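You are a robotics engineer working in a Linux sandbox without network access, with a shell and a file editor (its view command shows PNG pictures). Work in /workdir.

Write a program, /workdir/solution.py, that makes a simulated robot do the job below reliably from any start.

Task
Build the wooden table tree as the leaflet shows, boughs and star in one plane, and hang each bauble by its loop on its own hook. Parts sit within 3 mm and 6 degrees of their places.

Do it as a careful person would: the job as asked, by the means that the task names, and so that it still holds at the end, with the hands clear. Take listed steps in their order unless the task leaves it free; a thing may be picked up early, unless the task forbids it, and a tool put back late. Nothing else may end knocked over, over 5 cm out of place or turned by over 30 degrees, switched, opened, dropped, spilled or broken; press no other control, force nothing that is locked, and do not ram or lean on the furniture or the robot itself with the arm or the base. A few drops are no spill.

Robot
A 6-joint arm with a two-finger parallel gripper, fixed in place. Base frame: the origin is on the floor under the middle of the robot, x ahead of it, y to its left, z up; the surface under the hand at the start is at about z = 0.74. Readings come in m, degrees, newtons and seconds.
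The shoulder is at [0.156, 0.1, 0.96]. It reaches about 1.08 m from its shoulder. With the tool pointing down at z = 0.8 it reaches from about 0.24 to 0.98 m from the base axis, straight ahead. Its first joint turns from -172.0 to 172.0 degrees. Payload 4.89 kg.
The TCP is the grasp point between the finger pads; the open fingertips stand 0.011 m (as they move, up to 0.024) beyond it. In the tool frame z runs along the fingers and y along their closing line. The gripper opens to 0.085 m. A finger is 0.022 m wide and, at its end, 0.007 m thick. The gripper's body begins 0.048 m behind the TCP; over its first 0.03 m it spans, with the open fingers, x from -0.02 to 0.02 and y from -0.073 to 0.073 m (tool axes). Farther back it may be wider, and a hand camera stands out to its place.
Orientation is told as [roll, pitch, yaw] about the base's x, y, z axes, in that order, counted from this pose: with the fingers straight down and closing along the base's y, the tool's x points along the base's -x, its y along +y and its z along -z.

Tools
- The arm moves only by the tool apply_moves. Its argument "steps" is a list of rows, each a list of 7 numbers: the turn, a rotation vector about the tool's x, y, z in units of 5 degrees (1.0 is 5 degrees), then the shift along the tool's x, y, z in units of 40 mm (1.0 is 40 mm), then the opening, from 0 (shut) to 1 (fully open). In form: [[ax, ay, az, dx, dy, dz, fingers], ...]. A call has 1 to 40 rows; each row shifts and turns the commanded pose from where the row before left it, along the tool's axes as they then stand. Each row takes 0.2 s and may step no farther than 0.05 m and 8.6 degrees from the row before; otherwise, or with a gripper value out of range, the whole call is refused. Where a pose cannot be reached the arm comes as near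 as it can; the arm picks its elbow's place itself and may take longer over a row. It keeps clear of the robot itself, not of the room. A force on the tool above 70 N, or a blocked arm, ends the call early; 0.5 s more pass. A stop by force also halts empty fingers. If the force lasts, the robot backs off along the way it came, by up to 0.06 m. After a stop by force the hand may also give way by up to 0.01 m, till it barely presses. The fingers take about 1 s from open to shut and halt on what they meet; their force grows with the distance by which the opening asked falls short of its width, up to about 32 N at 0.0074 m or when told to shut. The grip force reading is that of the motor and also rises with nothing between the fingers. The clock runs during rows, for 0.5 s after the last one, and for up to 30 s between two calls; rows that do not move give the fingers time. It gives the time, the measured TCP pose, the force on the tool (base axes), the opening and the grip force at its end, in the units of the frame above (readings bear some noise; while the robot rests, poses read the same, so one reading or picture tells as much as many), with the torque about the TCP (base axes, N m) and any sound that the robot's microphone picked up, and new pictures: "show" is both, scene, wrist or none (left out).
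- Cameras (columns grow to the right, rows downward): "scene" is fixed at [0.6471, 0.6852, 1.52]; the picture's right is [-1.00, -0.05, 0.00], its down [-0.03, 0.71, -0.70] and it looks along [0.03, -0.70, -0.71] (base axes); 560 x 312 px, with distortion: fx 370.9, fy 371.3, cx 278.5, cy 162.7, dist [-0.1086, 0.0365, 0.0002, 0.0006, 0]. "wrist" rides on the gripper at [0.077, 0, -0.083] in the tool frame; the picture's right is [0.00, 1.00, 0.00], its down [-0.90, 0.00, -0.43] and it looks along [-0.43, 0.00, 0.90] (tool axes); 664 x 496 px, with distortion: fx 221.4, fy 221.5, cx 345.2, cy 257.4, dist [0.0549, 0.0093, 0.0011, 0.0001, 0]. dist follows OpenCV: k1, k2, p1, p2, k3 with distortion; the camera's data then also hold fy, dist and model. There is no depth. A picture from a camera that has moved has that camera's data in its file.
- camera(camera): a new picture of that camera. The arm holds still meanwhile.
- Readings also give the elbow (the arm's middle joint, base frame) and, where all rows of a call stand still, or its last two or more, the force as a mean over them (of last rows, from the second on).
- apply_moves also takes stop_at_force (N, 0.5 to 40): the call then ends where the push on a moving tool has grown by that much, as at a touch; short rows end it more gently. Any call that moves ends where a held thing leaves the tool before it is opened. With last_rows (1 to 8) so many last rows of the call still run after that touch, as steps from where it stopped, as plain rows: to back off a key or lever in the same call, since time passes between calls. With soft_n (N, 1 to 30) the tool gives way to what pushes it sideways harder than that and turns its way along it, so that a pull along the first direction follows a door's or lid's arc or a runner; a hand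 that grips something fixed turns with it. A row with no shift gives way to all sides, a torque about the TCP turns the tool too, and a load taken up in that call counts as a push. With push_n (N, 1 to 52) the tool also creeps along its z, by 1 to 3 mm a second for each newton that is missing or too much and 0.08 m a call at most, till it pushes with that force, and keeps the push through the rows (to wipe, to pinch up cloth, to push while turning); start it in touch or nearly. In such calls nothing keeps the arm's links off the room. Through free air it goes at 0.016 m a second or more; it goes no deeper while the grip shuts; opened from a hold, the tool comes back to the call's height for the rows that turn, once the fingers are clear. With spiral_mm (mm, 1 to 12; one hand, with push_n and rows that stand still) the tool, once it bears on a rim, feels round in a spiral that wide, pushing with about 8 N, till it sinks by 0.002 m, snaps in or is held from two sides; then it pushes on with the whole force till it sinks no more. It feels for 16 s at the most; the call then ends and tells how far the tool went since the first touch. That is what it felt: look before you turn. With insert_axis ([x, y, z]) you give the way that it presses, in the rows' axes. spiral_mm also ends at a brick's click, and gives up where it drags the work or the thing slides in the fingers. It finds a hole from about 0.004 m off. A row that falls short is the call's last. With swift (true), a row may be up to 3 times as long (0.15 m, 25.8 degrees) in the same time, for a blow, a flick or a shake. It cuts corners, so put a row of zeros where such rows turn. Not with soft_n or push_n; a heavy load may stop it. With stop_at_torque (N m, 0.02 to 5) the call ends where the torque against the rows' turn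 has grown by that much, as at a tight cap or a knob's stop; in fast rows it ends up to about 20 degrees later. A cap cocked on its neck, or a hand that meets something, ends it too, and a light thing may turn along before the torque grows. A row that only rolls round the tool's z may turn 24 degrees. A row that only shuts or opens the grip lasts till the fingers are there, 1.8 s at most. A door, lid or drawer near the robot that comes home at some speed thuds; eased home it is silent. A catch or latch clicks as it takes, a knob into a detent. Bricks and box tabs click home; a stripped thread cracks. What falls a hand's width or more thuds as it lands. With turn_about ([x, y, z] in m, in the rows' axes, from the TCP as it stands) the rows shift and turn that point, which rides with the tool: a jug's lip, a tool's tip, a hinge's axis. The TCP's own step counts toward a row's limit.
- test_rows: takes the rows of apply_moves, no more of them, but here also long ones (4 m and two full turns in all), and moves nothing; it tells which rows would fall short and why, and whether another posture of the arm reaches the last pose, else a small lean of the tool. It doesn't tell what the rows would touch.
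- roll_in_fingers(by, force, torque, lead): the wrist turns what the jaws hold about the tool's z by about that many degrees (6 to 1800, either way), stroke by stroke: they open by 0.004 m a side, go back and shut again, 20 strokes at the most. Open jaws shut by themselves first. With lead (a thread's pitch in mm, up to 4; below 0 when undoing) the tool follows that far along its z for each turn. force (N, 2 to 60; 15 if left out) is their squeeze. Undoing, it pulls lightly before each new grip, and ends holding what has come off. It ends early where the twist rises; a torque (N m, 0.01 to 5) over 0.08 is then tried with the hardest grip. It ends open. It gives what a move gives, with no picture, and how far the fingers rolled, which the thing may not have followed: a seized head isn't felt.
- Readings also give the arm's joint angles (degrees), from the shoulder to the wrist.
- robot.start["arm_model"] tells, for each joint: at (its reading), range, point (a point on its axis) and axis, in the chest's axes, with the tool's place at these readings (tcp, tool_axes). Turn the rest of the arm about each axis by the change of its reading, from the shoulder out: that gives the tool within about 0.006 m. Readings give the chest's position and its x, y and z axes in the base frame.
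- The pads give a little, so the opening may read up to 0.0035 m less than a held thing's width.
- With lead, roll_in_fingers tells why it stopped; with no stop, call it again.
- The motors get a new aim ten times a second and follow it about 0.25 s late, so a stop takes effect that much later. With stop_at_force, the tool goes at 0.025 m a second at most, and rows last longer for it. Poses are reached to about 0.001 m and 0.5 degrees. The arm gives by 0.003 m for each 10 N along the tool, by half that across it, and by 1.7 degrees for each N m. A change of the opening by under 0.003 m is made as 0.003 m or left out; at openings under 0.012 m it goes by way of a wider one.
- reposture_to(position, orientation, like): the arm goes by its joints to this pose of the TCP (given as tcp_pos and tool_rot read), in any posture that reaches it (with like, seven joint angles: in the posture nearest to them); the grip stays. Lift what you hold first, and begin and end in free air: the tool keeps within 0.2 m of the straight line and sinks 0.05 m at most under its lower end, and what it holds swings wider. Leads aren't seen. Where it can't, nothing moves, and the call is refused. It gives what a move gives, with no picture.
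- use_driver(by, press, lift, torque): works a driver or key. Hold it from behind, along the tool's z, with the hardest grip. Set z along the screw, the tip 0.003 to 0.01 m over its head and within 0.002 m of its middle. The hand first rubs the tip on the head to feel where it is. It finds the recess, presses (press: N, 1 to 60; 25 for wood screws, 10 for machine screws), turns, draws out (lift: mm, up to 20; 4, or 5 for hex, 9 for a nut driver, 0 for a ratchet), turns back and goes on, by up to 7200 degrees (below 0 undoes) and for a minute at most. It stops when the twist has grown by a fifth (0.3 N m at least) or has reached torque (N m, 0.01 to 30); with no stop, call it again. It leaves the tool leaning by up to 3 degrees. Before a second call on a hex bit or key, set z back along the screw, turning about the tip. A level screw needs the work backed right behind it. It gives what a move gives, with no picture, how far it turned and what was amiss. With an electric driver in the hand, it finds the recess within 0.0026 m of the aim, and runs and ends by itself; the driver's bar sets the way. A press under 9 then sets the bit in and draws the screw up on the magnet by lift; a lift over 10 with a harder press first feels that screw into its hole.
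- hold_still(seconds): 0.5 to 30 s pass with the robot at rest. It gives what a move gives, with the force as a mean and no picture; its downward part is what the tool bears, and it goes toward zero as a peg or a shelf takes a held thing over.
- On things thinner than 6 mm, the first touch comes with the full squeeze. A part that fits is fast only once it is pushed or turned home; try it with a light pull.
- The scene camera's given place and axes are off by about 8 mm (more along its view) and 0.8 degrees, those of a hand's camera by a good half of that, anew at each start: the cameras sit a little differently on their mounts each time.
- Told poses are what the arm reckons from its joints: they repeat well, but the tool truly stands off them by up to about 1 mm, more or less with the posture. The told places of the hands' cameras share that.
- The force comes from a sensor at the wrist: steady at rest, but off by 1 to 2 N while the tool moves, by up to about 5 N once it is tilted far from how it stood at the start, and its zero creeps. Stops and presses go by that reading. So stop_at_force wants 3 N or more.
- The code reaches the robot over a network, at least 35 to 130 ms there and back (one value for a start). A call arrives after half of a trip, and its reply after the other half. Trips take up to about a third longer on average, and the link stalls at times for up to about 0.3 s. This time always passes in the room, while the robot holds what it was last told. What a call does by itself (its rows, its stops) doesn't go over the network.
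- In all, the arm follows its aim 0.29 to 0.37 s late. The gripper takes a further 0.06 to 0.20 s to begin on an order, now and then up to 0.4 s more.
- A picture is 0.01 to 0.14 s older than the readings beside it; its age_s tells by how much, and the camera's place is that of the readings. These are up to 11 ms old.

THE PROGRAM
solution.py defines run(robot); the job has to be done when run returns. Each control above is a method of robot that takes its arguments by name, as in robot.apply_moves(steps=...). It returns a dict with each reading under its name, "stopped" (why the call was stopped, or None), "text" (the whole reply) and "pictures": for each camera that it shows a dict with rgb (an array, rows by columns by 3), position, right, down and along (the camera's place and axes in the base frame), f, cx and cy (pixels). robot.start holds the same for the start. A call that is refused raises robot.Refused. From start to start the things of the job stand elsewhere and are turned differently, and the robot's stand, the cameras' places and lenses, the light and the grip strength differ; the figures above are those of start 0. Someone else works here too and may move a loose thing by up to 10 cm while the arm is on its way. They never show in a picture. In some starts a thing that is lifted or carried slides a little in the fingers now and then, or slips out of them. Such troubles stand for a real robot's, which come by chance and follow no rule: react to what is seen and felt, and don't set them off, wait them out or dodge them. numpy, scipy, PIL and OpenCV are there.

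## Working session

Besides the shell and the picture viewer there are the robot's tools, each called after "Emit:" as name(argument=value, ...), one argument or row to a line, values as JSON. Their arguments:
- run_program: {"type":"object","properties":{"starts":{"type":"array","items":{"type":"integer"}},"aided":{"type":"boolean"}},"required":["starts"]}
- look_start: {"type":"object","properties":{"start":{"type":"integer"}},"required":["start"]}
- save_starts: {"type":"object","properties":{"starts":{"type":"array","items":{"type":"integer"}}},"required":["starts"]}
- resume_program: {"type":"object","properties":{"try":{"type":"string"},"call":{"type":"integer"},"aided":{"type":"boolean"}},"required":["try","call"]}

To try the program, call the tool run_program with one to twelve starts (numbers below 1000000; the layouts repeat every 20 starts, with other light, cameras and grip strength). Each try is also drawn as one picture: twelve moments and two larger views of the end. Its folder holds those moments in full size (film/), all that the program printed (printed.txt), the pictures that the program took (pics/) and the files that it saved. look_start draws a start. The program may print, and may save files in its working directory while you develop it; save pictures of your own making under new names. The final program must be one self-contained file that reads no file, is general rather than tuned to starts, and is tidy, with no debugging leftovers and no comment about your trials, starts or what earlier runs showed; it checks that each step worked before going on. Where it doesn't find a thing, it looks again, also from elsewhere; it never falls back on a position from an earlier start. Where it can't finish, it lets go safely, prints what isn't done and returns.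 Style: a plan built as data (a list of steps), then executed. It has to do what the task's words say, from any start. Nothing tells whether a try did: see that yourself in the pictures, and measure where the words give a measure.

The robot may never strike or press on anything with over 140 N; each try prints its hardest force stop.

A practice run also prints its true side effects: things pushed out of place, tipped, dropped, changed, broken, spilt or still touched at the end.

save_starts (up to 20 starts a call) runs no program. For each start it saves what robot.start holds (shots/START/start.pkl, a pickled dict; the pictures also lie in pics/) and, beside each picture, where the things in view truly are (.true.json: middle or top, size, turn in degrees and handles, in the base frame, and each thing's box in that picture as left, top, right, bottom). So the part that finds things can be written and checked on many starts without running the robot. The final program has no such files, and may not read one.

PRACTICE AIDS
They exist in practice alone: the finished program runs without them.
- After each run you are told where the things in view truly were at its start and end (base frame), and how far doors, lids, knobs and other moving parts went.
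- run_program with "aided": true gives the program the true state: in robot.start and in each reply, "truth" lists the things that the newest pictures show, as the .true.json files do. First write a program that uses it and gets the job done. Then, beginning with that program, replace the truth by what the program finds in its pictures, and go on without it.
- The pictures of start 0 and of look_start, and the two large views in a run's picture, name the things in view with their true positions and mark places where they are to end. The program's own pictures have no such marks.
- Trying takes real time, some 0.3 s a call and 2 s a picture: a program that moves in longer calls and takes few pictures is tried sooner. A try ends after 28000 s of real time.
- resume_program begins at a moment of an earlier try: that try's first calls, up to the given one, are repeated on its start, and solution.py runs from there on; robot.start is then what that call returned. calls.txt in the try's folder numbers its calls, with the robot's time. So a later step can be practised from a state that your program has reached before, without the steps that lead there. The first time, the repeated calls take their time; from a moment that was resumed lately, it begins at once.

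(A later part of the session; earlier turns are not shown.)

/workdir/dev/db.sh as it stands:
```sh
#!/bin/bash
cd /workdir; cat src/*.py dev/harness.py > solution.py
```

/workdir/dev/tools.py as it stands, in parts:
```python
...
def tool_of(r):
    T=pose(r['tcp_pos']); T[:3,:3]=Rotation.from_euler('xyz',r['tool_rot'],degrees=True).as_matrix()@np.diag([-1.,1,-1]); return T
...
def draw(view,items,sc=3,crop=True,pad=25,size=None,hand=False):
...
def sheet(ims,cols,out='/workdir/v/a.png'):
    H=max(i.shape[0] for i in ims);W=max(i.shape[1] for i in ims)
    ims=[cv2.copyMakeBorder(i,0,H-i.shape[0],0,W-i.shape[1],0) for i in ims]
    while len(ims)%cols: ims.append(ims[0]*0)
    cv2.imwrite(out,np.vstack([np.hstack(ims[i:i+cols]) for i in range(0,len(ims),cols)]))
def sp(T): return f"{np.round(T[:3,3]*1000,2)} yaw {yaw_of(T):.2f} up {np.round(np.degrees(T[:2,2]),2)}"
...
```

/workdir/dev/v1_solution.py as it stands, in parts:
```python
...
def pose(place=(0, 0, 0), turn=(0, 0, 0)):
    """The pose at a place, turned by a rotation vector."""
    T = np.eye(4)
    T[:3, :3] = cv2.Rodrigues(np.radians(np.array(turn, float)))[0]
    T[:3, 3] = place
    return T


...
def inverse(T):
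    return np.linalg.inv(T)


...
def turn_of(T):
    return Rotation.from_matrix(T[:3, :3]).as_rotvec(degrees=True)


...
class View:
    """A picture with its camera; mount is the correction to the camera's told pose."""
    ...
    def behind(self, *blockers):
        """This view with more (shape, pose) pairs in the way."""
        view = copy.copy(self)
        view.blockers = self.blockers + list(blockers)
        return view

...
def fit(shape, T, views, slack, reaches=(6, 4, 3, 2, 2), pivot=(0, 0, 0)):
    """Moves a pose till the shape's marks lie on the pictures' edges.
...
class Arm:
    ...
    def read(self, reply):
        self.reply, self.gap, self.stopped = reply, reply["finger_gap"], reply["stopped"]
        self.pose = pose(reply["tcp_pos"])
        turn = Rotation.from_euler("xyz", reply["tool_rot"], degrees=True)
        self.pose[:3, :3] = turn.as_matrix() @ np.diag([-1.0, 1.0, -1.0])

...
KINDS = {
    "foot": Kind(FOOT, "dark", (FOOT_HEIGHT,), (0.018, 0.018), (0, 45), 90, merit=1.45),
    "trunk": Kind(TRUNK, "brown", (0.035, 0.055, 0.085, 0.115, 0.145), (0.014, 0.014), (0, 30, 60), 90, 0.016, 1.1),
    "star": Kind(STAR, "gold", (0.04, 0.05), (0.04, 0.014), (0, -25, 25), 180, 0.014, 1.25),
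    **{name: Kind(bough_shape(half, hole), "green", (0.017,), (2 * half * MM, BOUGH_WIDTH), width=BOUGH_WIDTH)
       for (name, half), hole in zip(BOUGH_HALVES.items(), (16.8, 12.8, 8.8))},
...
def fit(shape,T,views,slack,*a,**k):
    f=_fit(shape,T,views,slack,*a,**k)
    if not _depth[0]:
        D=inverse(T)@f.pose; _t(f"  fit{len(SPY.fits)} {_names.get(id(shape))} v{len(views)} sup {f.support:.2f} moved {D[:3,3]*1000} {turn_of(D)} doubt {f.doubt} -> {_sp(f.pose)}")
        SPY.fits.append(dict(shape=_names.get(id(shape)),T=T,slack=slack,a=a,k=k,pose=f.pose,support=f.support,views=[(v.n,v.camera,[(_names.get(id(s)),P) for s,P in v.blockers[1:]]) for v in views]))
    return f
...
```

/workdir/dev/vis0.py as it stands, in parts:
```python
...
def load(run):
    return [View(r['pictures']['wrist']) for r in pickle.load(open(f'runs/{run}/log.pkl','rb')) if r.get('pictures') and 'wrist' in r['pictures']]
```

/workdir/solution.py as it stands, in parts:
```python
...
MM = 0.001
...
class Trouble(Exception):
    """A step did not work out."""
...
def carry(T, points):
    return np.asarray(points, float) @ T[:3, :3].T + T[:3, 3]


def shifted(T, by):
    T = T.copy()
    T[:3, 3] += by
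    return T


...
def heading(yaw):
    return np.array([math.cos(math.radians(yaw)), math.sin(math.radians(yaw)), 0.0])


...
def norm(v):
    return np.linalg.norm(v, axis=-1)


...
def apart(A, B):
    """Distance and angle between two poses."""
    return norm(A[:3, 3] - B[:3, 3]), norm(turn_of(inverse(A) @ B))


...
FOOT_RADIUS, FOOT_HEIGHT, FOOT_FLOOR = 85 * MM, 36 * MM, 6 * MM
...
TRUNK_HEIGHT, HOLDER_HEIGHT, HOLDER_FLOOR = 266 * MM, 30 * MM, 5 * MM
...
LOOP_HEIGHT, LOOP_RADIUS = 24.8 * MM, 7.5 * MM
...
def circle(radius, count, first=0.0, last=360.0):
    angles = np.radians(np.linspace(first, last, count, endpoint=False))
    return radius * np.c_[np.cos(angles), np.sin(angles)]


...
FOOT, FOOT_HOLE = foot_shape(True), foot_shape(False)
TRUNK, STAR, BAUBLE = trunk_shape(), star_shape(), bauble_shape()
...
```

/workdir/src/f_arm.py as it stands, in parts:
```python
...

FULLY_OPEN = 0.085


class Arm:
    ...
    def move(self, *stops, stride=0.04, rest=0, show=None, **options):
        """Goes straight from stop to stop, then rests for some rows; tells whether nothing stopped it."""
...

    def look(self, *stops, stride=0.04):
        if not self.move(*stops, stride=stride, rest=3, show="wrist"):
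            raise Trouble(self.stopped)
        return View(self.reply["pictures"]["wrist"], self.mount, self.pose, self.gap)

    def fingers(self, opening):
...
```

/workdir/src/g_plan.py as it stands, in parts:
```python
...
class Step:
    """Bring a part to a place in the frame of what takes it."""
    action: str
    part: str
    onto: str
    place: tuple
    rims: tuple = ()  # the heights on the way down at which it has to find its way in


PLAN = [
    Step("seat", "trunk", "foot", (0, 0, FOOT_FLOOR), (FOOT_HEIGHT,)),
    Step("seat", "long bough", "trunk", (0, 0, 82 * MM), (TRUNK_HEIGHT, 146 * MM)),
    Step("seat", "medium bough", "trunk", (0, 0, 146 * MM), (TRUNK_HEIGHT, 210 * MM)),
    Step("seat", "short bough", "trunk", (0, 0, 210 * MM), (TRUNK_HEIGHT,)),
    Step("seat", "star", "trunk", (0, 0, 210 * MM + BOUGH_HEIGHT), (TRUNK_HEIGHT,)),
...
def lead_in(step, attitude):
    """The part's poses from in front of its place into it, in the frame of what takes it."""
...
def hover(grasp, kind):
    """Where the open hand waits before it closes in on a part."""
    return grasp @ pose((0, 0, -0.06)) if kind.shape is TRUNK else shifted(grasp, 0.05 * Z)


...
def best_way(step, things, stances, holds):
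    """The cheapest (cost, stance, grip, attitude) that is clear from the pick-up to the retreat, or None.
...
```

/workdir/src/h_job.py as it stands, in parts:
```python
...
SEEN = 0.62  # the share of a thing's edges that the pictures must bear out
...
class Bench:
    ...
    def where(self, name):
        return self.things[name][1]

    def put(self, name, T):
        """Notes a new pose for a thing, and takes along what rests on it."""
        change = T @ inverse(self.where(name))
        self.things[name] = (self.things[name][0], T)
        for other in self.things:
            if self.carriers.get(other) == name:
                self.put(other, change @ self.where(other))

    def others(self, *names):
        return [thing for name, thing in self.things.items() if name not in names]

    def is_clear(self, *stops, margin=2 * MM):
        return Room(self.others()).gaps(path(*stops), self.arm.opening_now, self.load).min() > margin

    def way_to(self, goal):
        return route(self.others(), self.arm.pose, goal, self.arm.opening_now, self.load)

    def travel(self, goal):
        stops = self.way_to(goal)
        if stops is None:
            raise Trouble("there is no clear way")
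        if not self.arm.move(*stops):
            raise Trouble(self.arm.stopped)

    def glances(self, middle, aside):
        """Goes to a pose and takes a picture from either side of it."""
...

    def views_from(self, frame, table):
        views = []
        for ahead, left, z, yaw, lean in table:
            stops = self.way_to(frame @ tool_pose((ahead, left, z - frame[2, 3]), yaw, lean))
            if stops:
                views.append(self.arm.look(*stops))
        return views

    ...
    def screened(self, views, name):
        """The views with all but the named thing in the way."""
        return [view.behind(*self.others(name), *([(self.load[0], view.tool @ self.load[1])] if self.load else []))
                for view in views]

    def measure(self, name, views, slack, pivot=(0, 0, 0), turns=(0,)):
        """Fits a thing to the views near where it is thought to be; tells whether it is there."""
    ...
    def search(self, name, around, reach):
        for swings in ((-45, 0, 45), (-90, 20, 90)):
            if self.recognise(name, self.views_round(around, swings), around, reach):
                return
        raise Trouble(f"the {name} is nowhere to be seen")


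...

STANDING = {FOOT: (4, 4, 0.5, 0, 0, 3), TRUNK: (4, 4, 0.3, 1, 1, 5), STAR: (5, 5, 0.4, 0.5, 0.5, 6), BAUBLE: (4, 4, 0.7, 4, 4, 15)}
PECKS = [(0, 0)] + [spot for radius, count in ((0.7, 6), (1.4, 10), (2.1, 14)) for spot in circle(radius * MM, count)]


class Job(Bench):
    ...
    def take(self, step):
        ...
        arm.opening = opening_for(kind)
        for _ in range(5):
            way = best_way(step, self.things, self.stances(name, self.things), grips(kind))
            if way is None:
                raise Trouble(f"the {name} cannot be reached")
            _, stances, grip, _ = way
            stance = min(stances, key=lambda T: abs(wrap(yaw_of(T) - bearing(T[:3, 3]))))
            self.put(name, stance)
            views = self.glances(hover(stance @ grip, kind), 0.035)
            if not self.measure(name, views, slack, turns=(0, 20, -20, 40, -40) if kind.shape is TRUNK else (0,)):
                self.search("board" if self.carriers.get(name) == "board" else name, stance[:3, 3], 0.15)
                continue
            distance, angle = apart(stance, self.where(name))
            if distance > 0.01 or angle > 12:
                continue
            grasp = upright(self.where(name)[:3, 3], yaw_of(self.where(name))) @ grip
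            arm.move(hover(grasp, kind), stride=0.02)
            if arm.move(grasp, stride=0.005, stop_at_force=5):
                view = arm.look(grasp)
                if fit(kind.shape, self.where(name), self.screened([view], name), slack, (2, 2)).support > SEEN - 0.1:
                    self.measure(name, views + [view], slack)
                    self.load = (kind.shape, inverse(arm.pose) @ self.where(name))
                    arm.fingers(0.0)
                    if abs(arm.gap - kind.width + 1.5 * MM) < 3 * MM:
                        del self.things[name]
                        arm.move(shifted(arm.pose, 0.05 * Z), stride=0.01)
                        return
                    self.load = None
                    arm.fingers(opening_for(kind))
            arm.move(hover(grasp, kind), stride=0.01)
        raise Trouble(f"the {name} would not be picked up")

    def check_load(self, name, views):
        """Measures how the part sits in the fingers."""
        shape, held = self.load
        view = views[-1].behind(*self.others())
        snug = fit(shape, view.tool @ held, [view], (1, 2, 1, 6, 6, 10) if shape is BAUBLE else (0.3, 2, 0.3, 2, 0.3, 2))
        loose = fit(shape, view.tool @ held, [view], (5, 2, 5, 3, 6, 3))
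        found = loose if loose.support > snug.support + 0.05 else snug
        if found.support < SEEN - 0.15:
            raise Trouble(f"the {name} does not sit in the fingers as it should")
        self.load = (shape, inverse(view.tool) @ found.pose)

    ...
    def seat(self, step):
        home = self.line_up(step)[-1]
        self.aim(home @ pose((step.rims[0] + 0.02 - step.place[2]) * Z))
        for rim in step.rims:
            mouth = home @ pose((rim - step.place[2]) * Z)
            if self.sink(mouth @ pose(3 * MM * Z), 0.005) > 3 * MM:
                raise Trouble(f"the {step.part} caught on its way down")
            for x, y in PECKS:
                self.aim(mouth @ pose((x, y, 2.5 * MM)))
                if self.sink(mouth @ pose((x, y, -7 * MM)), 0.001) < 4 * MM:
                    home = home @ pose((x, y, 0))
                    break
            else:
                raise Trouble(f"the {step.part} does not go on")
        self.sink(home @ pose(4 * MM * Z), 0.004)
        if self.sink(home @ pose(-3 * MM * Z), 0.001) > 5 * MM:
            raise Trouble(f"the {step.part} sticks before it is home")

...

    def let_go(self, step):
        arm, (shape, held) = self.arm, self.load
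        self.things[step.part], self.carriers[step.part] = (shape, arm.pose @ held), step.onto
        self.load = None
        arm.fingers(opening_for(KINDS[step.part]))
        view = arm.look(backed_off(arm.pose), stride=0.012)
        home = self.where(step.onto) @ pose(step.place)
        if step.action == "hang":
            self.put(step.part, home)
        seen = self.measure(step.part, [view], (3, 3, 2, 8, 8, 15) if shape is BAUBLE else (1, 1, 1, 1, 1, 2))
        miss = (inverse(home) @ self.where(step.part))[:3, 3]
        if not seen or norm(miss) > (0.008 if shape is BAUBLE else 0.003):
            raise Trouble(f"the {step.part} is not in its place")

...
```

```bash
cd /workdir && cat > dev/t20.py <<'E'
exec(open('dev/tools.py').read())
L=pickle.load(open('runs/010_start0/log.pkl','rb'))
print(L[37]['text'])
for lo,hi in ((0,37),(67,104)):
  T=tool_of(L[lo])
  for b in L[lo+1:hi]:
    for r in b['args']['steps']: T=T@pose(np.array(r[3:6])*.04,np.array(r[:3])*5)
    B=tool_of(b)
    e=Rotation.from_matrix(T[:3,:3]@np.diag([-1.,1,-1])).as_euler('xyz',degrees=True)
    if b['n'] in range(21,37) or b['n']>80: print(b['n'],'cmd',T[:3,3]*1000,e,'is',B[:3,3]*1000,b['tool_rot'],'d',(B-T)[:3,3]*1000, turn_of(inverse(T)@B))
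E
python3 dev/t20.py
```

```text
time: 98.3
tcp_pos: [0.5924, 0.0029, 0.8904]
tool_rot: [-0.5, -47.6, 8.6]
contact_force: [-1.2, -1.6, 1.0]
wrist_torque: [0.1, 0.04, 0.09]
finger_gap: 0.016
finger_force: 32.0
joint angles: [-25.6, 19.4, 0.0, 143.6, 205.3, 65.9, -24.6]
elbow: [0.1899, -0.0549, 1.361]
joints allow a turn about the tool's z of: [200.0, -150.0]
chest position: [0.0002, 0.0, 0.96]
chest axes: [[1.0, 0.0, 0.0], [0.0, 1.0, 0.0], [0.0, 0.0, 1.0]]
stopped in row 6: the force on the tool changed by as much as was asked; the commanded pose now lies on the row's line, as far along as the tool got
21 cmd [591.64   2.61 909.82] [ -0.48 -47.89   9.08] is [592.6   2.7 910.9] [-0.7, -47.7, 9.2] d [0.96 0.09 1.08] [ 0.13  0.18 -0.08]
22 cmd [583.92  52.56 910.19] [ -0.35 -47.85   8.83] is [584.5  52.6 910.6] [-0.6, -47.7, 9.2] d [0.58 0.04 0.41] [-0.02  0.15 -0.25]
23 cmd [598.84 -46.31 911.1 ] [ -0.31 -47.82   8.58] is [599.5 -46.3 911.6] [-0.6, -47.7, 8.7] d [0.66 0.01 0.5 ] [ 0.2   0.12 -0.08]
24 cmd [591.69   2.76 910.76] [  0.13 -47.77   8.29] is [592.2   2.9 911.5] [0.2, -47.7, 8.1] d [0.51 0.14 0.74] [0.07 0.07 0.13]
25 cmd [591.88   2.15 910.35] [  0.13 -47.77   8.29] is [592.3   2.9 911.5] [0.2, -47.7, 8.1] d [0.42 0.75 1.15] [0.07 0.07 0.13]
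26 cmd [591.97   1.54 909.94] [  0.13 -47.77   8.29] is [592.5   1.8 910.3] [0.2, -47.7, 8.1] d [0.53 0.26 0.36] [0.07 0.07 0.13]
27 cmd [591.86   2.03 910.73] [  0.13 -47.77   8.29] is [592.2   2.8 911.3] [0.2, -47.7, 8.1] d [0.34 0.77 0.57] [0.07 0.07 0.13]
28 cmd [592.05   1.52 910.52] [  0.13 -47.77   8.29] is [592.5   1.7 911.1] [0.2, -47.7, 8.1] d [0.45 0.18 0.58] [0.07 0.07 0.13]
29 cmd [591.93   2.11 910.51] [  0.13 -47.77   8.29] is [592.6   2.9 911. ] [0.2, -47.7, 8.1] d [0.67 0.79 0.49] [0.07 0.07 0.13]
30 cmd [591.78   1.99 893.6 ] [ -0.23 -47.71   8.61] is [592.4   2.8 894.4] [0.1, -47.7, 8.2] d [0.62 0.81 0.8 ] [-0.03  0.01  0.28]
31 cmd [591.81   1.97 892.79] [ -0.49 -47.66   8.83] is [592.4   3.  894.3] [-0.6, -47.6, 8.7] d [0.59 1.03 1.51] [0.2  0.06 0.09]
32 cmd [591.84   2.37 892.09] [ -0.49 -47.66   8.83] is [592.5   2.7 892.8] [-0.6, -47.6, 8.7] d [0.66 0.33 0.71] [0.2  0.06 0.09]
33 cmd [591.77   3.06 892.89] [ -0.49 -47.66   8.83] is [592.6   3.6 893.4] [-0.6, -47.7, 8.7] d [0.83 0.54 0.51] [ 0.2  -0.04  0.09]
34 cmd [591.4    2.82 893.08] [ -0.49 -47.66   8.83] is [592.6   3.6 893.4] [-0.6, -47.6, 8.7] d [1.2  0.78 0.32] [0.2  0.06 0.09]
35 cmd [591.23   2.61 893.28] [ -0.49 -47.66   8.83] is [592.6   3.6 893.4] [-0.6, -47.6, 8.7] d [1.37 0.99 0.12] [0.2  0.06 0.09]
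36 cmd [591.06   2.4  893.47] [ -0.49 -47.66   8.83] is [591.7   2.7 894.4] [-0.6, -47.6, 8.7] d [0.64 0.3  0.93] [0.2  0.06 0.09]
81 cmd [ 595.95  -26.15 1059.51] [ -0.82 -30.57  99.29] is [ 596.   -24.5 1059.9] [-0.8, -30.3, 99.2] d [0.05 1.65 0.39] [0.02 0.27 0.07]
82 cmd [ 596.22  -25.85 1059.91] [ -0.82 -30.57  99.29] is [ 596.1  -24.2 1060.8] [-0.8, -30.3, 99.2] d [-0.12  1.65  0.89] [0.02 0.27 0.07]
83 cmd [ 596.39  -25.84 1059.41] [ -0.82 -30.57  99.29] is [ 596.1  -24.2 1060.8] [-0.8, -30.3, 99.2] d [-0.29  1.64  1.39] [0.02 0.27 0.07]
84 cmd [ 596.55  -25.84 1058.91] [ -0.82 -30.57  99.29] is [ 597.1  -24.1 1059.7] [-0.8, -30.3, 99.2] d [0.55 1.74 0.79] [0.02 0.27 0.07]
85 cmd [ 595.72  -25.94 1059.51] [ -0.82 -30.57  99.29] is [ 596.   -24.3 1060.8] [-0.8, -30.3, 99.2] d [0.28 1.64 1.29] [0.02 0.27 0.07]
86 cmd [ 595.99  -25.83 1059.01] [ -0.82 -30.57  99.29] is [ 596.   -24.1 1059.4] [-0.8, -30.3, 99.2] d [0.01 1.73 0.39] [0.02 0.27 0.07]
87 cmd [ 596.4  -25.9 1042.8] [ -0.48 -30.77  99.04] is [ 596.4  -24.1 1043.8] [-0.2, -30.4, 98.9] d [0.  1.8 1. ] [-0.21  0.37  0.11]
88 cmd [ 596.41  -26.03 1041.7 ] [ -0.74 -30.87  99.09] is [ 596.5  -24.  1042.5] [-0.2, -30.4, 98.9] d [0.09 2.03 0.8 ] [-0.45  0.47  0.16]
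89 cmd [ 596.46  -26.2  1041.94] [ -0.74 -30.87  99.09] is [ 596.5  -24.  1042.6] [-0.2, -30.4, 98.9] d [0.04 2.2  0.66] [-0.45  0.47  0.16]
90 cmd [ 596.52  -26.37 1042.08] [ -0.74 -30.87  99.09] is [ 596.5  -24.  1042.6] [-0.2, -30.4, 98.9] d [-0.02  2.37  0.52] [-0.45  0.47  0.16]
91 cmd [ 596.57  -26.54 1042.23] [ -0.74 -30.87  99.09] is [ 596.5  -24.  1042.6] [-0.2, -30.4, 98.9] d [-0.07  2.54  0.37] [-0.45  0.47  0.16]
92 cmd [ 596.62  -26.71 1042.37] [ -0.74 -30.87  99.09] is [ 596.6  -25.  1042.3] [-0.2, -30.4, 98.9] d [-0.02  1.71 -0.07] [-0.45  0.47  0.16]
93 cmd [ 596.58  -25.88 1042.82] [ -0.74 -30.87  99.09] is [ 596.6  -23.9 1043.4] [-0.2, -30.4, 98.9] d [0.02 1.98 0.58] [-0.45  0.47  0.16]
94 cmd [ 596.47  -26.11 1032.61] [ -1.   -30.97  99.14] is [ 596.8  -24.1 1033. ] [-0.8, -30.8, 98.8] d [0.33 2.01 0.39] [-0.03  0.18  0.29]
95 cmd [596.49 -25.62 922.81] [ -0.66 -30.68  99.28] is [596.2 -23.5 923.3] [-0.7, -30.3, 99.2] d [-0.29  2.12  0.49] [0.08 0.38 0.07]
96 cmd [596.85 -26.1  922.2 ] [ -0.42 -30.88  99.03] is [596.2 -24.5 923. ] [-0.2, -30.8, 99.0] d [-0.65  1.6   0.8 ] [-0.2   0.08  0.03]
97 cmd [597.42 -25.71 921.75] [ -0.42 -30.88  99.03] is [596.9 -23.7 922.8] [-0.2, -30.8, 99.0] d [-0.52  2.01  1.05] [-0.2   0.08  0.03]
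98 cmd [597.3  -26.11 921.5 ] [ -0.42 -30.88  99.03] is [597.1 -24.7 922.6] [-0.2, -30.8, 99.0] d [-0.2   1.41  1.1 ] [-0.2   0.08  0.03]
99 cmd [596.98 -25.51 921.44] [ -0.42 -30.88  99.03] is [596.8 -23.8 922.3] [-0.2, -30.8, 99.0] d [-0.18  1.71  0.86] [-0.2   0.08  0.03]
100 cmd [596.95 -25.81 921.69] [ -0.42 -30.88  99.03] is [596.8 -23.8 922.3] [-0.2, -30.8, 99.0] d [-0.15  2.01  0.61] [-0.2   0.08  0.03]
101 cmd [596.92 -26.11 921.94] [ -0.42 -30.88  99.03] is [595.9 -24.7 922.4] [-0.2, -30.8, 99.0] d [-1.02  1.41  0.46] [-0.2   0.08  0.03]
102 cmd [597.62 -25.37 912.74] [ -0.67 -30.58  98.98] is [596.9 -23.9 913.8] [-0.7, -30.2, 99.2] d [-0.72  1.47  1.06] [-0.08  0.38 -0.19]
103 cmd [597.27 -24.98 859.13] [ -0.43 -30.88  98.73] is [596.4 -23.6 860.6] [-0.4, -30.7, 98.8] d [-0.87  1.38  1.47] [-0.07  0.18 -0.06]
```

```bash
cd /workdir && cat > dev/t21.py <<'E'
exec(open('dev/tools.py').read())
L=pickle.load(open('runs/010_start0/log.pkl','rb'))
P=np.array([tool_of(b) for b in L[1:] if not b['stopped'] and not any(b['args']['steps'][-1][:6]) or np.abs(b['args']['steps'][-1][:6]).max()<1e-6])
print(len(P))
for d in (0,.05,.1,.142,.15,.2,.242):
    p=P[:,:3,3]-d*P[:,:3,2]
    best=[]
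    for ax in range(3):
        qs=np.arange(0.0007,0.0014,0.0000002); c=np.abs(np.exp(2j*np.pi*p[:,ax,None]/qs).mean(0)); best.append((round(qs[c.argmax()]*1000,4),round(c.max(),2)))
    print(d,best)
e=np.array([b['tool_rot'] for b in L[1:]])
for ax in range(3):
    qs=np.arange(0.3,0.8,0.0001); c=np.abs(np.exp(2j*np.pi*e[:,ax,None]/qs).mean(0)); print(qs[c.argmax()],c.max())
# tip positions at pecks
F=pickle.load(open('runs/010_start0/fits.pkl','rb')); held=inverse(tool_of(L[23]))@F[7]['pose']
for n in (36,37,43,44,50,51,57,58,64,65,66,67): print(n,sp(tool_of(L[n])@held))
E
python3 dev/t21.py
```

```text
225
0 [(np.float64(0.9402), np.float64(0.22)), (np.float64(1.2378), np.float64(0.25)), (np.float64(0.891), np.float64(0.23))]
0.05 [(np.float64(1.2482), np.float64(0.31)), (np.float64(1.0366), np.float64(0.24)), (np.float64(1.2826), np.float64(0.2))]
0.1 [(np.float64(0.8362), np.float64(0.26)), (np.float64(1.0344), np.float64(0.26)), (np.float64(0.9422), np.float64(0.19))]
0.142 [(np.float64(1.2314), np.float64(0.29)), (np.float64(0.9402), np.float64(0.26)), (np.float64(0.8778), np.float64(0.3))]
0.15 [(np.float64(1.2368), np.float64(0.29)), (np.float64(0.9422), np.float64(0.25)), (np.float64(1.0222), np.float64(0.22))]
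0.2 [(np.float64(1.0896), np.float64(0.29)), (np.float64(0.9962), np.float64(0.3)), (np.float64(1.0476), np.float64(0.28))]
0.242 [(np.float64(1.2518), np.float64(0.26)), (np.float64(0.942), np.float64(0.24)), (np.float64(1.1976), np.float64(0.2))]
0.3114999999999987 0.2769442748086026
0.4303999999999856 0.3422831301973459
0.30559999999999937 0.3200615417424209
36 [591.48   2.82 778.97] yaw 8.90 up [0.  0.3]
37 [592.16   3.15 774.97] yaw 8.87 up [0.01 0.23]
43 [593.32   4.42 778.17] yaw 8.89 up [-0.02 -0.25]
44 [592.62   4.3  775.27] yaw 8.89 up [ 0.08 -0.23]
50 [592.56   4.22 777.87] yaw 9.37 up [0.11 0.25]
51 [592.18   4.59 774.97] yaw 8.90 up [0.1  0.31]
57 [592.34   4.18 777.37] yaw 8.91 up [-0.33 -0.22]
58 [591.82   3.98 774.87] yaw 8.99 up [-0.22 -0.28]
64 [591.36   3.29 777.97] yaw 8.97 up [0.21 0.26]
65 [591.58   4.09 768.77] yaw 8.96 up [ 0.05 -0.03]
66 [591.74   3.79 749.97] yaw 8.91 up [-0.03 -0.18]
67 [591.44   3.92 746.27] yaw 8.91 up [-0.13 -0.2 ]
```

```bash
cd /workdir && cat >> dev/tools.py <<'E'
SHAPES={k:v for k,v in list(globals().items()) if isinstance(v,Shape)}; SHAPES.update({n:k.shape for n,k in KINDS.items() if 'bough' in n})
_logs={}
def runlog(run):
    if run not in _logs: _logs[run]=(pickle.load(open(f'/workdir/runs/{run}/log.pkl','rb')),pickle.load(open(f'/workdir/runs/{run}/fits.pkl','rb')))
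    return _logs[run]
def fitviews(run,i):
    L,F=runlog(run); f=F[i]; V=[]
    for n,cam,bl in f['views']:
        r=L[n]; v=View(r['pictures']['wrist'],None,tool_of(r),r['finger_gap']); v.camera=cam; v.n=n; V.append(v.behind(*[(SHAPES[s],P) for s,P in bl if s]))
    return f,V
E
cat > dev/show.py <<'E'
exec(open('/workdir/dev/tools.py').read())
# show.py size cols run:fit[:view] ...   (size<0: whole picture)
size,cols=int(sys.argv[1]),int(sys.argv[2]); ims=[]; run=None
for a in sys.argv[3:]:
    p=a.split(':')
    if '_' in p[0]: run=p.pop(0)
    f,V=fitviews(run,int(p[0]))
    for v in (V if len(p)<2 else [V[int(p[1])]]):
        im=np.ascontiguousarray(draw(v,[(SHAPES[f['shape']],f['pose'])],sc=4 if size>0 else 2,crop=size>0,size=abs(size))[::-1,::-1]); cv2.putText(im,f"{p[0]} #{v.n} {f['support']:.2f}",(3,14),0,0.5,(255,255,0),1); ims.append(im)
sheet(ims,cols)
E
python3 dev/show.py 330 4 010_start0:43 44 46 57 64 65 67 36 7 10 45:0 42:2
```

```text
(no output)
```

View /workdir/v/a.png

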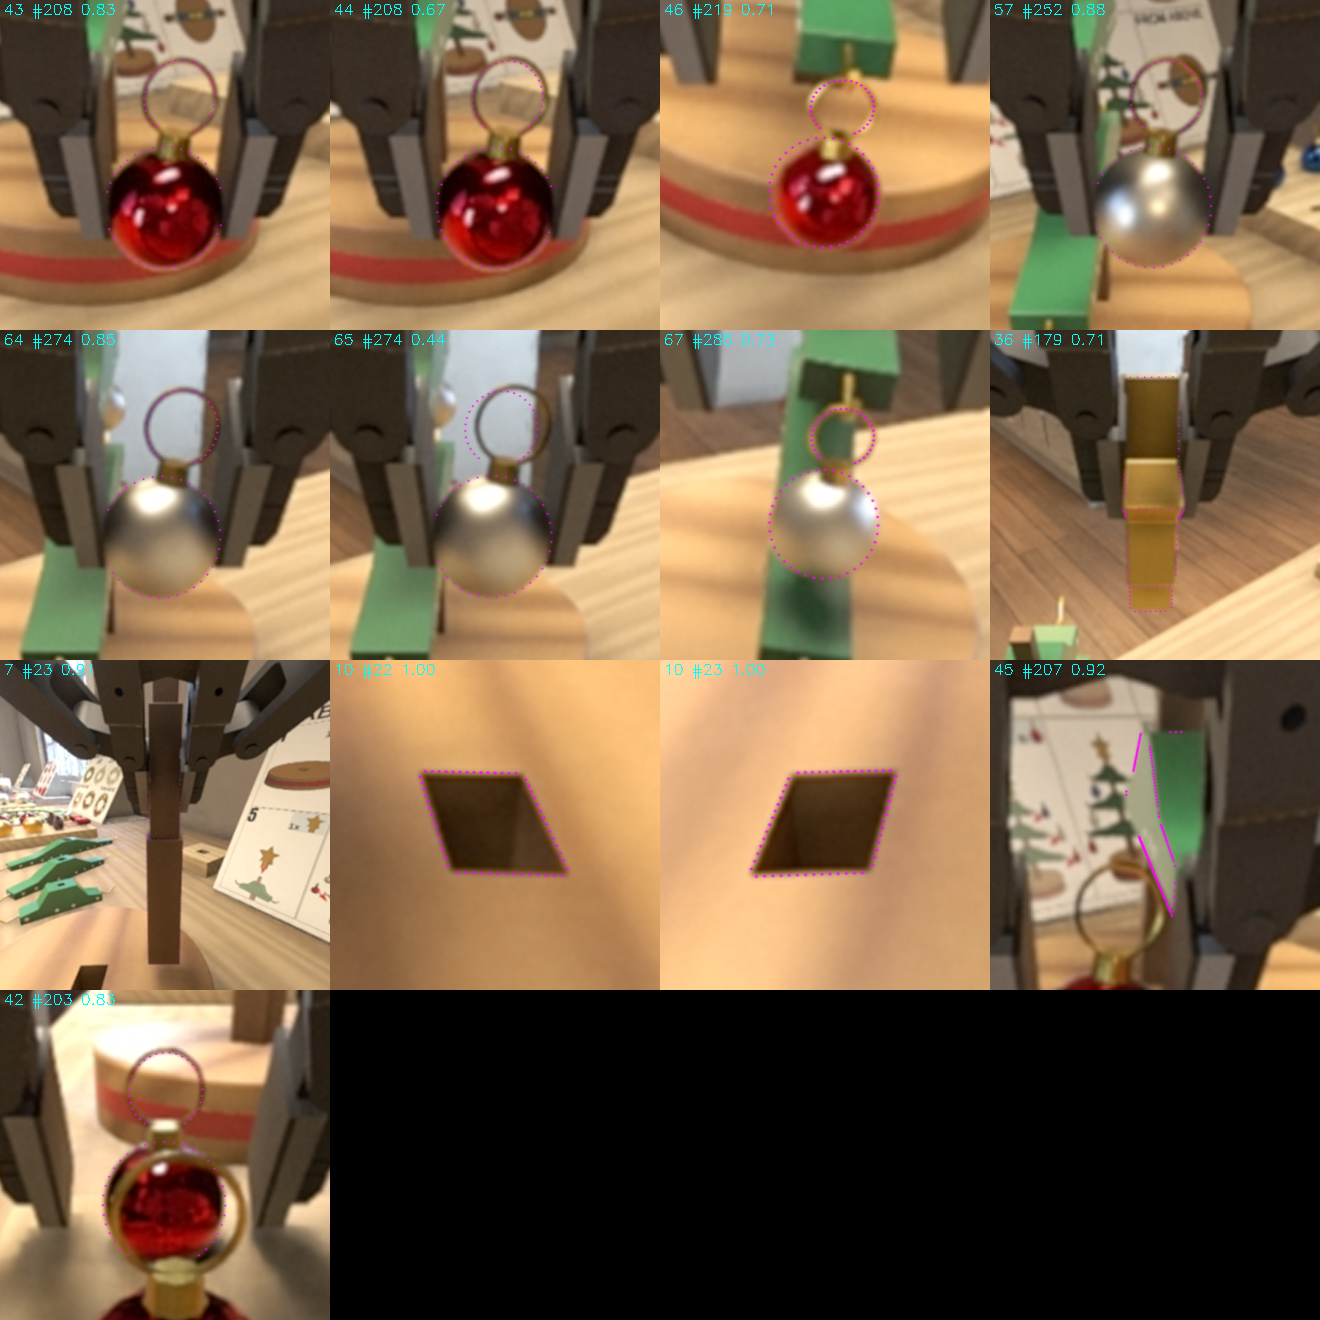

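```bash
cd /workdir
python3 - <<'E'
p='/workdir/src/g_plan.py'; s=open(p).read()
s=s.replace('''    rims: tuple = ()  # the heights on the way down at which it has to find its way in
''','''    top: float = 0.0  # the height in that frame above which it is free
    mouth: float = 0.0  # the height from which on it is a close fit
''')
s=s.replace('(0, 0, FOOT_FLOOR), (FOOT_HEIGHT,))','(0, 0, FOOT_FLOOR), FOOT_HEIGHT, FOOT_HEIGHT)')
s=s.replace('(TRUNK_HEIGHT, 146 * MM))','TRUNK_HEIGHT, 146 * MM)').replace('(TRUNK_HEIGHT, 210 * MM))','TRUNK_HEIGHT, 210 * MM)').replace('(TRUNK_HEIGHT,))','TRUNK_HEIGHT, TRUNK_HEIGHT)')
s=s.replace('step.rims[0]','step.top')
open(p,'w').write(s)
p='/workdir/src/f_arm.py'; s=open(p).read()
s=s.replace('''    def look(self, *stops, stride=0.04):
        if not self.move(*stops, stride=stride, rest=3, show="wrist"):
            raise Trouble(self.stopped)
        return View(self.reply["pictures"]["wrist"], self.mount, self.pose, self.gap)
''','''    def go(self, *stops, **options):
        """A move through free air."""
        if not self.move(*stops, **options):
            raise Trouble(self.stopped)

    def feel(self, *stops, stride, **options):
        """A move that ends at a touch; tells whether it got all the way."""
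        if not self.move(*stops, stride=stride, stop_at_force=TOUCH, **options) and "force" not in self.stopped:
            raise Trouble(self.stopped)
        return not self.stopped

    def view(self):
        return View(self.reply["pictures"]["wrist"], self.mount, self.pose, self.gap)

    def look(self, *stops, stride=0.04):
        self.go(*stops, stride=stride, rest=2, show="wrist")
        return self.view()
''').replace('FULLY_OPEN = 0.085\n','FULLY_OPEN = 0.085\nTOUCH = 3.5  # newtons\n')
open(p,'w').write(s)
p='/workdir/src/h_job.py'; s=open(p).read()
a=s.index('    def travel(self'); b=s.index('    def views_from')
s=s[:a]+'''    def glances(self, middle, *asides):
        """Goes to a pose and takes pictures from beside it, as far as there is room."""
        stops, views = self.way_to(middle), []
        if stops is None:
            raise Trouble("there is no clear way")
        for aside in asides:
            spots = [middle @ pose(aside * share * Y) for share in (1, 0.7, -1, 0.4)]
            views.append(self.arm.look(*stops, next((spot for spot in spots if self.is_clear(middle, spot)), middle)))
            stops = []
        return views

'''+s[b:]
s=s.replace('TRUNK: (4, 4, 0.3, 1, 1, 5)','TRUNK: (4, 4, 0, 0.7, 0.7, 5)')
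s=s.replace('''PECKS = [(0, 0)] + [spot for radius, count in ((0.7, 6), (1.4, 10), (2.1, 14)) for spot in circle(radius * MM, count)]
''','''GRIPPED = {TRUNK: (2, 2, 0, 2, 0.7, 2), BAUBLE: (1, 2, 1, 8, 8, 10)}
PECKS = [0.35 * MM * math.sqrt(i) * heading(137.5 * i) for i in range(24)]
''')
s=s.replace("self.glances(hover(stance @ grip, kind), 0.035)","self.glances(hover(stance @ grip, kind), 0.045, 0.0)")
a=s.index('            arm.move(hover(grasp, kind), stride=0.02)'); b=s.index('                if fit(kind.shape')
s=s[:a]+'''            if arm.feel(hover(grasp, kind), grasp, stride=0.005, rest=2, show="wrist"):
                view = arm.view()
'''+s[b:]
s=s.replace("arm.move(shifted(arm.pose, 0.05 * Z), stride=0.01)","arm.go(shifted(arm.pose, 0.05 * Z), stride=0.01)")
a=s.index('    def check_load'); b=s.index('    def let_go')
s=s[:a]+'''    def check_load(self, name, view):
        """Measures how the part sits in the fingers; gives how far it has moved in them."""
        shape, held = self.load
        view, T = view.behind(*self.others()), view.tool @ held
        rolls = (0, -9, 9) if shape is BAUBLE else (0,)
        found = max((fit(shape, T @ pose(turn=roll * X), [view], GRIPPED.get(shape, (0.5, 2, 0.3, 2, 0.5, 2))) for roll in rolls),
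                    key=lambda candidate: candidate.support)
        slid = fit(shape, T, [view], (5, 2, 5, 3, 6, 3), (12, 8, 6, 4, 3, 2, 2), held[:3, 3] @ -held[:3, :3])
        if slid.support > found.support + 0.05:
            found = slid
        if found.support < SEEN - 0.15:
            raise Trouble(f"the {name} does not sit in the fingers as it should")
        self.load = (shape, inverse(view.tool) @ found.pose)

    def line_up(self, step):
        """Brings the load in front of its place and measures both; gives the load's poses from there on."""
        for _ in range(4):
            way = best_way(step, self.things, None, [(0.0, inverse(self.load[1]))])
            if way is None:
                raise Trouble(f"the {step.part} cannot be brought to its place")
            before, stages = self.where(step.onto), lead_in(step, way[3])
            middle = before @ stages[0] @ inverse(self.load[1])
            if step.action == "hang":
                middle = next(T for T in (shifted(middle, up * Z) for up in (0.06, 0.03, 0)) if self.is_clear(middle, T, margin=0))
            views = self.glances(middle, 0.045, -0.045)
            self.check_load(step.part, views[-1])
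            if step.onto == "foot":
                there = self.measure("foot", views, (4, 4, 0, 0, 0, 3))
                self.put("foot", fit(FOOT_HOLE, self.where("foot"), self.screened(views, "foot"), (1, 1, 0, 0, 0, 3), (3, 2, 2)).pose)
            elif step.onto == "trunk":
                there = self.measure("trunk", views, (3, 3, 0.3, 1, 1, 1), (0, 0, 0.03))
            else:
                there = self.measure(step.onto, views, (3, 3, 0.7, 1.5, 2, 2))
            if not there:
                self.search("foot", self.where("foot")[:3, 3], 0.15)
            elif apart(before, self.where(step.onto))[0] < 0.012:
                return [self.where(step.onto) @ stage for stage in stages]
        raise Trouble(f"the {step.onto} would not stay in its place")

    def off(self, T):
        """Where the load is, seen from a pose."""
        return (inverse(T) @ self.arm.pose @ self.load[1])[:3, 3]

    def aim(self, T):
        """Brings the load to a pose. The arm moves in small jumps, so it takes a few tries to get close."""
        self.arm.go(T @ inverse(self.load[1]), stride=0.01, rest=1)
        for turn in (None, None, 0, 90, 180, 270):
            if np.abs(self.off(T)[:2]).max() < 0.3 * MM:
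                break
            now = (self.arm.pose @ self.load[1]) if turn is None else T @ pose(turn=0.35 * heading(turn))
            now[:3, 3] = T[:3, 3]
            self.arm.go(now @ inverse(self.load[1]), rest=1)

    def sink(self, T, height, stride):
        """Lowers the load along a pose's z till it touches or has this height there; gives the height reached."""
        self.arm.feel(shifted(self.arm.pose, (height - self.off(T)[2]) * T[:3, 2]), stride=stride)
        return self.off(T)[2]

    def seat(self, step):
        above, home = self.line_up(step)
        mouth = step.mouth - step.place[2]
        self.arm.go(above @ inverse(self.load[1]), stride=0.02)
        if step.top > step.mouth and self.sink(home, mouth + 5 * MM, 0.005) > mouth + 8 * MM:
            raise Trouble(f"the {step.part} caught on its way down")
        for peck in PECKS:
            self.aim(home @ pose(peck + (mouth + 3 * MM) * Z))
            if self.sink(home, mouth - 7 * MM, 0.0012) < mouth - 3.5 * MM:
                break
        else:
            raise Trouble(f"the {step.part} does not go in")
        self.sink(home, 4 * MM, 0.004)
        if self.sink(home, -3 * MM, 0.0012) > 2 * MM:
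            raise Trouble(f"the {step.part} sticks before it is home")

    def hang(self, step):
        stages = self.line_up(step)
        tool = [stage @ inverse(self.load[1]) for stage in stages]
        self.arm.go(*(self.way_to(tool[0]) or tool[:1]), stride=0.02)
        if not self.arm.feel(*tool[:3], stride=0.004, rest=2, show="wrist"):
            raise Trouble(f"the {step.part} caught on its hook")
        self.check_load(step.part, self.arm.view())
        if norm(self.off(stages[2] @ pose(LOOP_HEIGHT * Z)) + self.load_axis() * LOOP_HEIGHT) > 1:
            raise Trouble(f"the {step.part}'s loop has missed its hook")
        self.arm.feel(stages[3] @ inverse(self.load[1]), stride=0.002)

'''.replace('''norm(self.off(stages[2] @ pose(LOOP_HEIGHT * Z)) + self.load_axis() * LOOP_HEIGHT) > 1''','''norm(carry(self.arm.pose @ self.load[1], LOOP_HEIGHT * Z) - carry(stages[2], LOOP_HEIGHT * Z)) > 4 * MM''')+s[b:]
open(p,'w').write(s)
E
dev/db.sh; python3 -c "import ast;ast.parse(open('/workdir/solution.py').read())"
```

```text
(no output)
```

Emit:
run_program(
  starts=[1,2,4,5],
  aided=true,
)

```text
start 1: the program ran to its end; ended at 257 s after 94 calls; force stops 0; side effects: bt short is still touched; picture: runs/011_start1/film.png
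truly, at the start (base frame, m): round tree foot middle [0.526, 0.037, 0.758], turned -34.0 degrees; stepped tree trunk middle [0.888, 0.033, 0.878], turned -116.0 degrees; tree star middle [0.475, -0.221, 0.802], turned -138.0 degrees; long fir bough middle [0.888, 0.288, 0.757], turned -69.0 degrees; looped red bauble middle [0.378, -0.07, 0.785], turned -138.0 degrees; looped red bauble middle [0.333, -0.11, 0.785], turned -138.0 degrees; medium fir bough middle [0.807, 0.21, 0.757], turned -48.0 degrees; looped silver bauble middle [0.415, -0.111, 0.785], turned -138.0 degrees; looped silver bauble middle [0.371, -0.152, 0.785], turned -138.0 degrees; short fir bough middle [0.694, 0.175, 0.757], turned -84.0 degrees; looped blue bauble middle [0.453, -0.153, 0.785], turned -138.0 degrees; looped blue bauble middle [0.409, -0.193, 0.785], turned -138.0 degrees; tree leaflet middle [0.759, -0.269, 0.873], turned -144.0 degrees; dimpled bauble board middle [0.413, -0.153, 0.753], turned -138.0 degrees; trunk holder block middle [0.888, 0.033, 0.755], turned -116.0 degrees
truly, at the end (base frame, m): round tree foot middle [0.526, 0.037, 0.758], turned -34.0 degrees; stepped tree trunk middle [0.526, 0.037, 0.879], turned -35.0 degrees; tree star middle [0.475, -0.221, 0.802], turned -138.0 degrees; long fir bough middle [0.526, 0.037, 0.845], turned 145.0 degrees; looped red bauble middle [0.378, -0.07, 0.785], turned -138.0 degrees; looped red bauble middle [0.333, -0.11, 0.785], turned -138.0 degrees; medium fir bough middle [0.527, 0.038, 0.909], turned 145.0 degrees; looped silver bauble middle [0.415, -0.111, 0.785], turned -138.0 degrees; looped silver bauble middle [0.371, -0.152, 0.785], turned -138.0 degrees; short fir bough middle [0.527, 0.038, 0.978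], turned 145.0 degrees; looped blue bauble middle [0.453, -0.153, 0.785], turned -138.0 degrees; looped blue bauble middle [0.409, -0.193, 0.785], turned -138.0 degrees; dimpled bauble board middle [0.413, -0.153, 0.753], turned -138.0 degrees; tree leaflet middle [0.759, -0.269, 0.873], turned -144.0 degrees; trunk holder block middle [0.888, 0.034, 0.755], turned -116.0 degrees
Stopped: the short bough sticks before it is home
Not done: short bough, star, red bauble 1, red bauble 2, silver bauble 1, silver bauble 2, blue bauble 1, blue bauble 2

start 2: the program ran to its end; ended at 213 s after 140 calls; force stops 0; side effects: bt trunk is still touched; picture: runs/011_start2/film.png
truly, at the start (base frame, m): round tree foot middle [0.62, -0.054, 0.758], turned -74.0 degrees; stepped tree trunk middle [0.805, 0.011, 0.878], turned -133.0 degrees; tree star middle [0.564, -0.31, 0.802], turned -135.0 degrees; long fir bough middle [0.856, 0.173, 0.757], turned -51.0 degrees; looped red bauble middle [0.459, -0.164, 0.785], turned -135.0 degrees; looped red bauble middle [0.416, -0.207, 0.785], turned -135.0 degrees; medium fir bough middle [0.77, 0.167, 0.757], turned -45.0 degrees; looped silver bauble middle [0.498, -0.204, 0.785], turned -135.0 degrees; looped silver bauble middle [0.456, -0.246, 0.785], turned -135.0 degrees; short fir bough middle [0.662, 0.164, 0.757], turned -59.0 degrees; looped blue bauble middle [0.538, -0.243, 0.785], turned -135.0 degrees; looped blue bauble middle [0.496, -0.286, 0.785], turned -135.0 degrees; dimpled bauble board middle [0.498, -0.245, 0.753], turned -135.0 degrees; tree leaflet middle [0.796, -0.29, 0.873], turned -135.0 degrees; trunk holder block middle [0.805, 0.011, 0.755], turned -133.0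 degrees
truly, at the end (base frame, m): round tree foot middle [0.619, -0.054, 0.758], turned -75.0 degrees; stepped tree trunk middle [0.62, -0.055, 0.908], turned -75.0 degrees; tree star middle [0.564, -0.31, 0.802], turned -135.0 degrees; long fir bough middle [0.856, 0.173, 0.757], turned -51.0 degrees; looped red bauble middle [0.459, -0.164, 0.785], turned -135.0 degrees; looped red bauble middle [0.416, -0.207, 0.785], turned -135.0 degrees; medium fir bough middle [0.77, 0.167, 0.757], turned -45.0 degrees; short fir bough middle [0.662, 0.164, 0.757], turned -59.0 degrees; trunk holder block middle [0.805, 0.011, 0.755], turned -133.0 degrees; dimpled bauble board middle [0.498, -0.245, 0.753], turned -135.0 degrees; tree leaflet middle [0.796, -0.29, 0.873], turned -135.0 degrees
Stopped: the trunk does not go in
Not done: trunk, long bough, medium bough, short bough, star, red bauble 1, red bauble 2, silver bauble 1, silver bauble 2, blue bauble 1, blue bauble 2

start 4: the program ran to its end; ended at 203 s after 84 calls; force stops 0; side effects: bt medium is still touched; picture: runs/011_start4/film.png
truly, at the start (base frame, m): round tree foot middle [0.578, -0.181, 0.758], turned -24.0 degrees; stepped tree trunk middle [0.857, -0.097, 0.878], turned -136.0 degrees; tree star middle [0.509, -0.408, 0.802], turned -130.0 degrees; long fir bough middle [0.783, 0.116, 0.757], turned 138.0 degrees; looped red bauble middle [0.392, -0.272, 0.785], turned -130.0 degrees; looped red bauble middle [0.354, -0.318, 0.785], turned -130.0 degrees; medium fir bough middle [0.705, 0.085, 0.757], turned -63.0 degrees; looped silver bauble middle [0.435, -0.308, 0.785], turned -130.0 degrees; looped silver bauble middle [0.397, -0.354, 0.785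], turned -130.0 degrees; short fir bough middle [0.664, -0.001, 0.757], turned -40.0 degrees; looped blue bauble middle [0.478, -0.343, 0.785], turned -130.0 degrees; looped blue bauble middle [0.44, -0.39, 0.785], turned -130.0 degrees; dimpled bauble board middle [0.438, -0.349, 0.753], turned -130.0 degrees; tree leaflet middle [0.761, -0.397, 0.873], turned -135.0 degrees
truly, at the end (base frame, m): round tree foot middle [0.577, -0.181, 0.758], turned -24.0 degrees; stepped tree trunk middle [0.577, -0.181, 0.879], turned -113.0 degrees; long fir bough middle [0.577, -0.181, 0.845], turned -114.0 degrees; looped red bauble middle [0.392, -0.272, 0.785], turned -130.0 degrees; looped red bauble middle [0.354, -0.318, 0.785], turned -130.0 degrees; medium fir bough middle [0.577, -0.18, 0.962], turned 67.0 degrees; looped silver bauble middle [0.435, -0.308, 0.785], turned -130.0 degrees; looped silver bauble middle [0.397, -0.354, 0.785], turned -130.0 degrees; short fir bough middle [0.664, -0.001, 0.757], turned -40.0 degrees; looped blue bauble middle [0.478, -0.343, 0.785], turned -130.0 degrees; looped blue bauble middle [0.44, -0.39, 0.785], turned -130.0 degrees; dimpled bauble board middle [0.438, -0.349, 0.753], turned -130.0 degrees; tree leaflet middle [0.761, -0.397, 0.873], turned -135.0 degrees; trunk holder block middle [0.857, -0.097, 0.755], turned -136.0 degrees
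Stopped: the medium bough sticks before it is home
Not done: medium bough, short bough, star, red bauble 1, red bauble 2, silver bauble 1, silver bauble 2, blue bauble 1, blue bauble 2

start 5: the program ran to its end; ended at 378 s after 200 calls; force stops 0; side effects: bt short is still touched; picture: runs/011_start5/film.png
truly, at the start (base frame, m): round tree foot middle [0.33, -0.472, 0.758], turned 138.0 degrees; stepped tree trunk middle [0.524, -0.571, 0.878], turned -151.0 degrees; tree star middle [0.132, -0.665, 0.802], turned -173.0 degrees; long fir bough middle [0.723, -0.547, 0.757], turned -113.0 degrees; looped red bauble middle [0.14, -0.486, 0.785], turned -173.0 degrees; looped red bauble middle [0.08, -0.493, 0.785], turned -173.0 degrees; medium fir bough middle [0.63, -0.469, 0.757], turned -90.0 degrees; looped silver bauble middle [0.147, -0.542, 0.785], turned -173.0 degrees; looped silver bauble middle [0.087, -0.549, 0.785], turned -173.0 degrees; short fir bough middle [0.533, -0.404, 0.757], turned 72.0 degrees; looped blue bauble middle [0.154, -0.597, 0.785], turned -173.0 degrees; looped blue bauble middle [0.094, -0.605, 0.785], turned -173.0 degrees; dimpled bauble board middle [0.12, -0.574, 0.753], turned -173.0 degrees; tree leaflet middle [0.308, -0.819, 0.873], turned 180.0 degrees; trunk holder block middle [0.524, -0.571, 0.755], turned -151.0 degrees
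truly, at the end (base frame, m): round tree foot middle [0.33, -0.472, 0.758], turned 138.0 degrees; stepped tree trunk middle [0.331, -0.472, 0.879], turned -42.0 degrees; tree star middle [0.132, -0.665, 0.802], turned -173.0 degrees; long fir bough middle [0.33, -0.472, 0.845], turned 49.0 degrees; looped red bauble middle [0.14, -0.486, 0.785], turned -173.0 degrees; looped red bauble middle [0.08, -0.493, 0.785], turned -173.0 degrees; medium fir bough middle [0.331, -0.472, 0.909], turned 50.0 degrees; looped silver bauble middle [0.147, -0.542, 0.785], turned -173.0 degrees; short fir bough middle [0.333, -0.471, 1.022], turned -132.0 degrees; looped blue bauble middle [0.094, -0.605, 0.785], turned -173.0 degrees; trunk holder block middle [0.525, -0.57, 0.755], turned -151.0 degrees; dimpled bauble board middle [0.12, -0.574, 0.753], turned -173.0 degrees; tree leaflet middle [0.308, -0.819, 0.873], turned 180.0 degrees
Stopped: the short bough does not go in
Not done: short bough, star, red bauble 1, red bauble 2, silver bauble 1, silver bauble 2, blue bauble 1, blue bauble 2
```

```bash
cd /workdir; for d in runs/011_*; do echo $d; grep -c "" $d/trace.txt; grep "!!\|^real\|search" $d/trace.txt; done
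```

```text
runs/011_start1
182
== search medium bough after #56
!! seat: the short bough sticks before it is home
real 467s cpu 17s
runs/011_start2
167
!! seat: the trunk does not go in
real 331s cpu 11s
runs/011_start4
156
!! seat: the medium bough sticks before it is home
real 359s cpu 17s
runs/011_start5
283
!! seat: the short bough does not go in
real 740s cpu 18s
```

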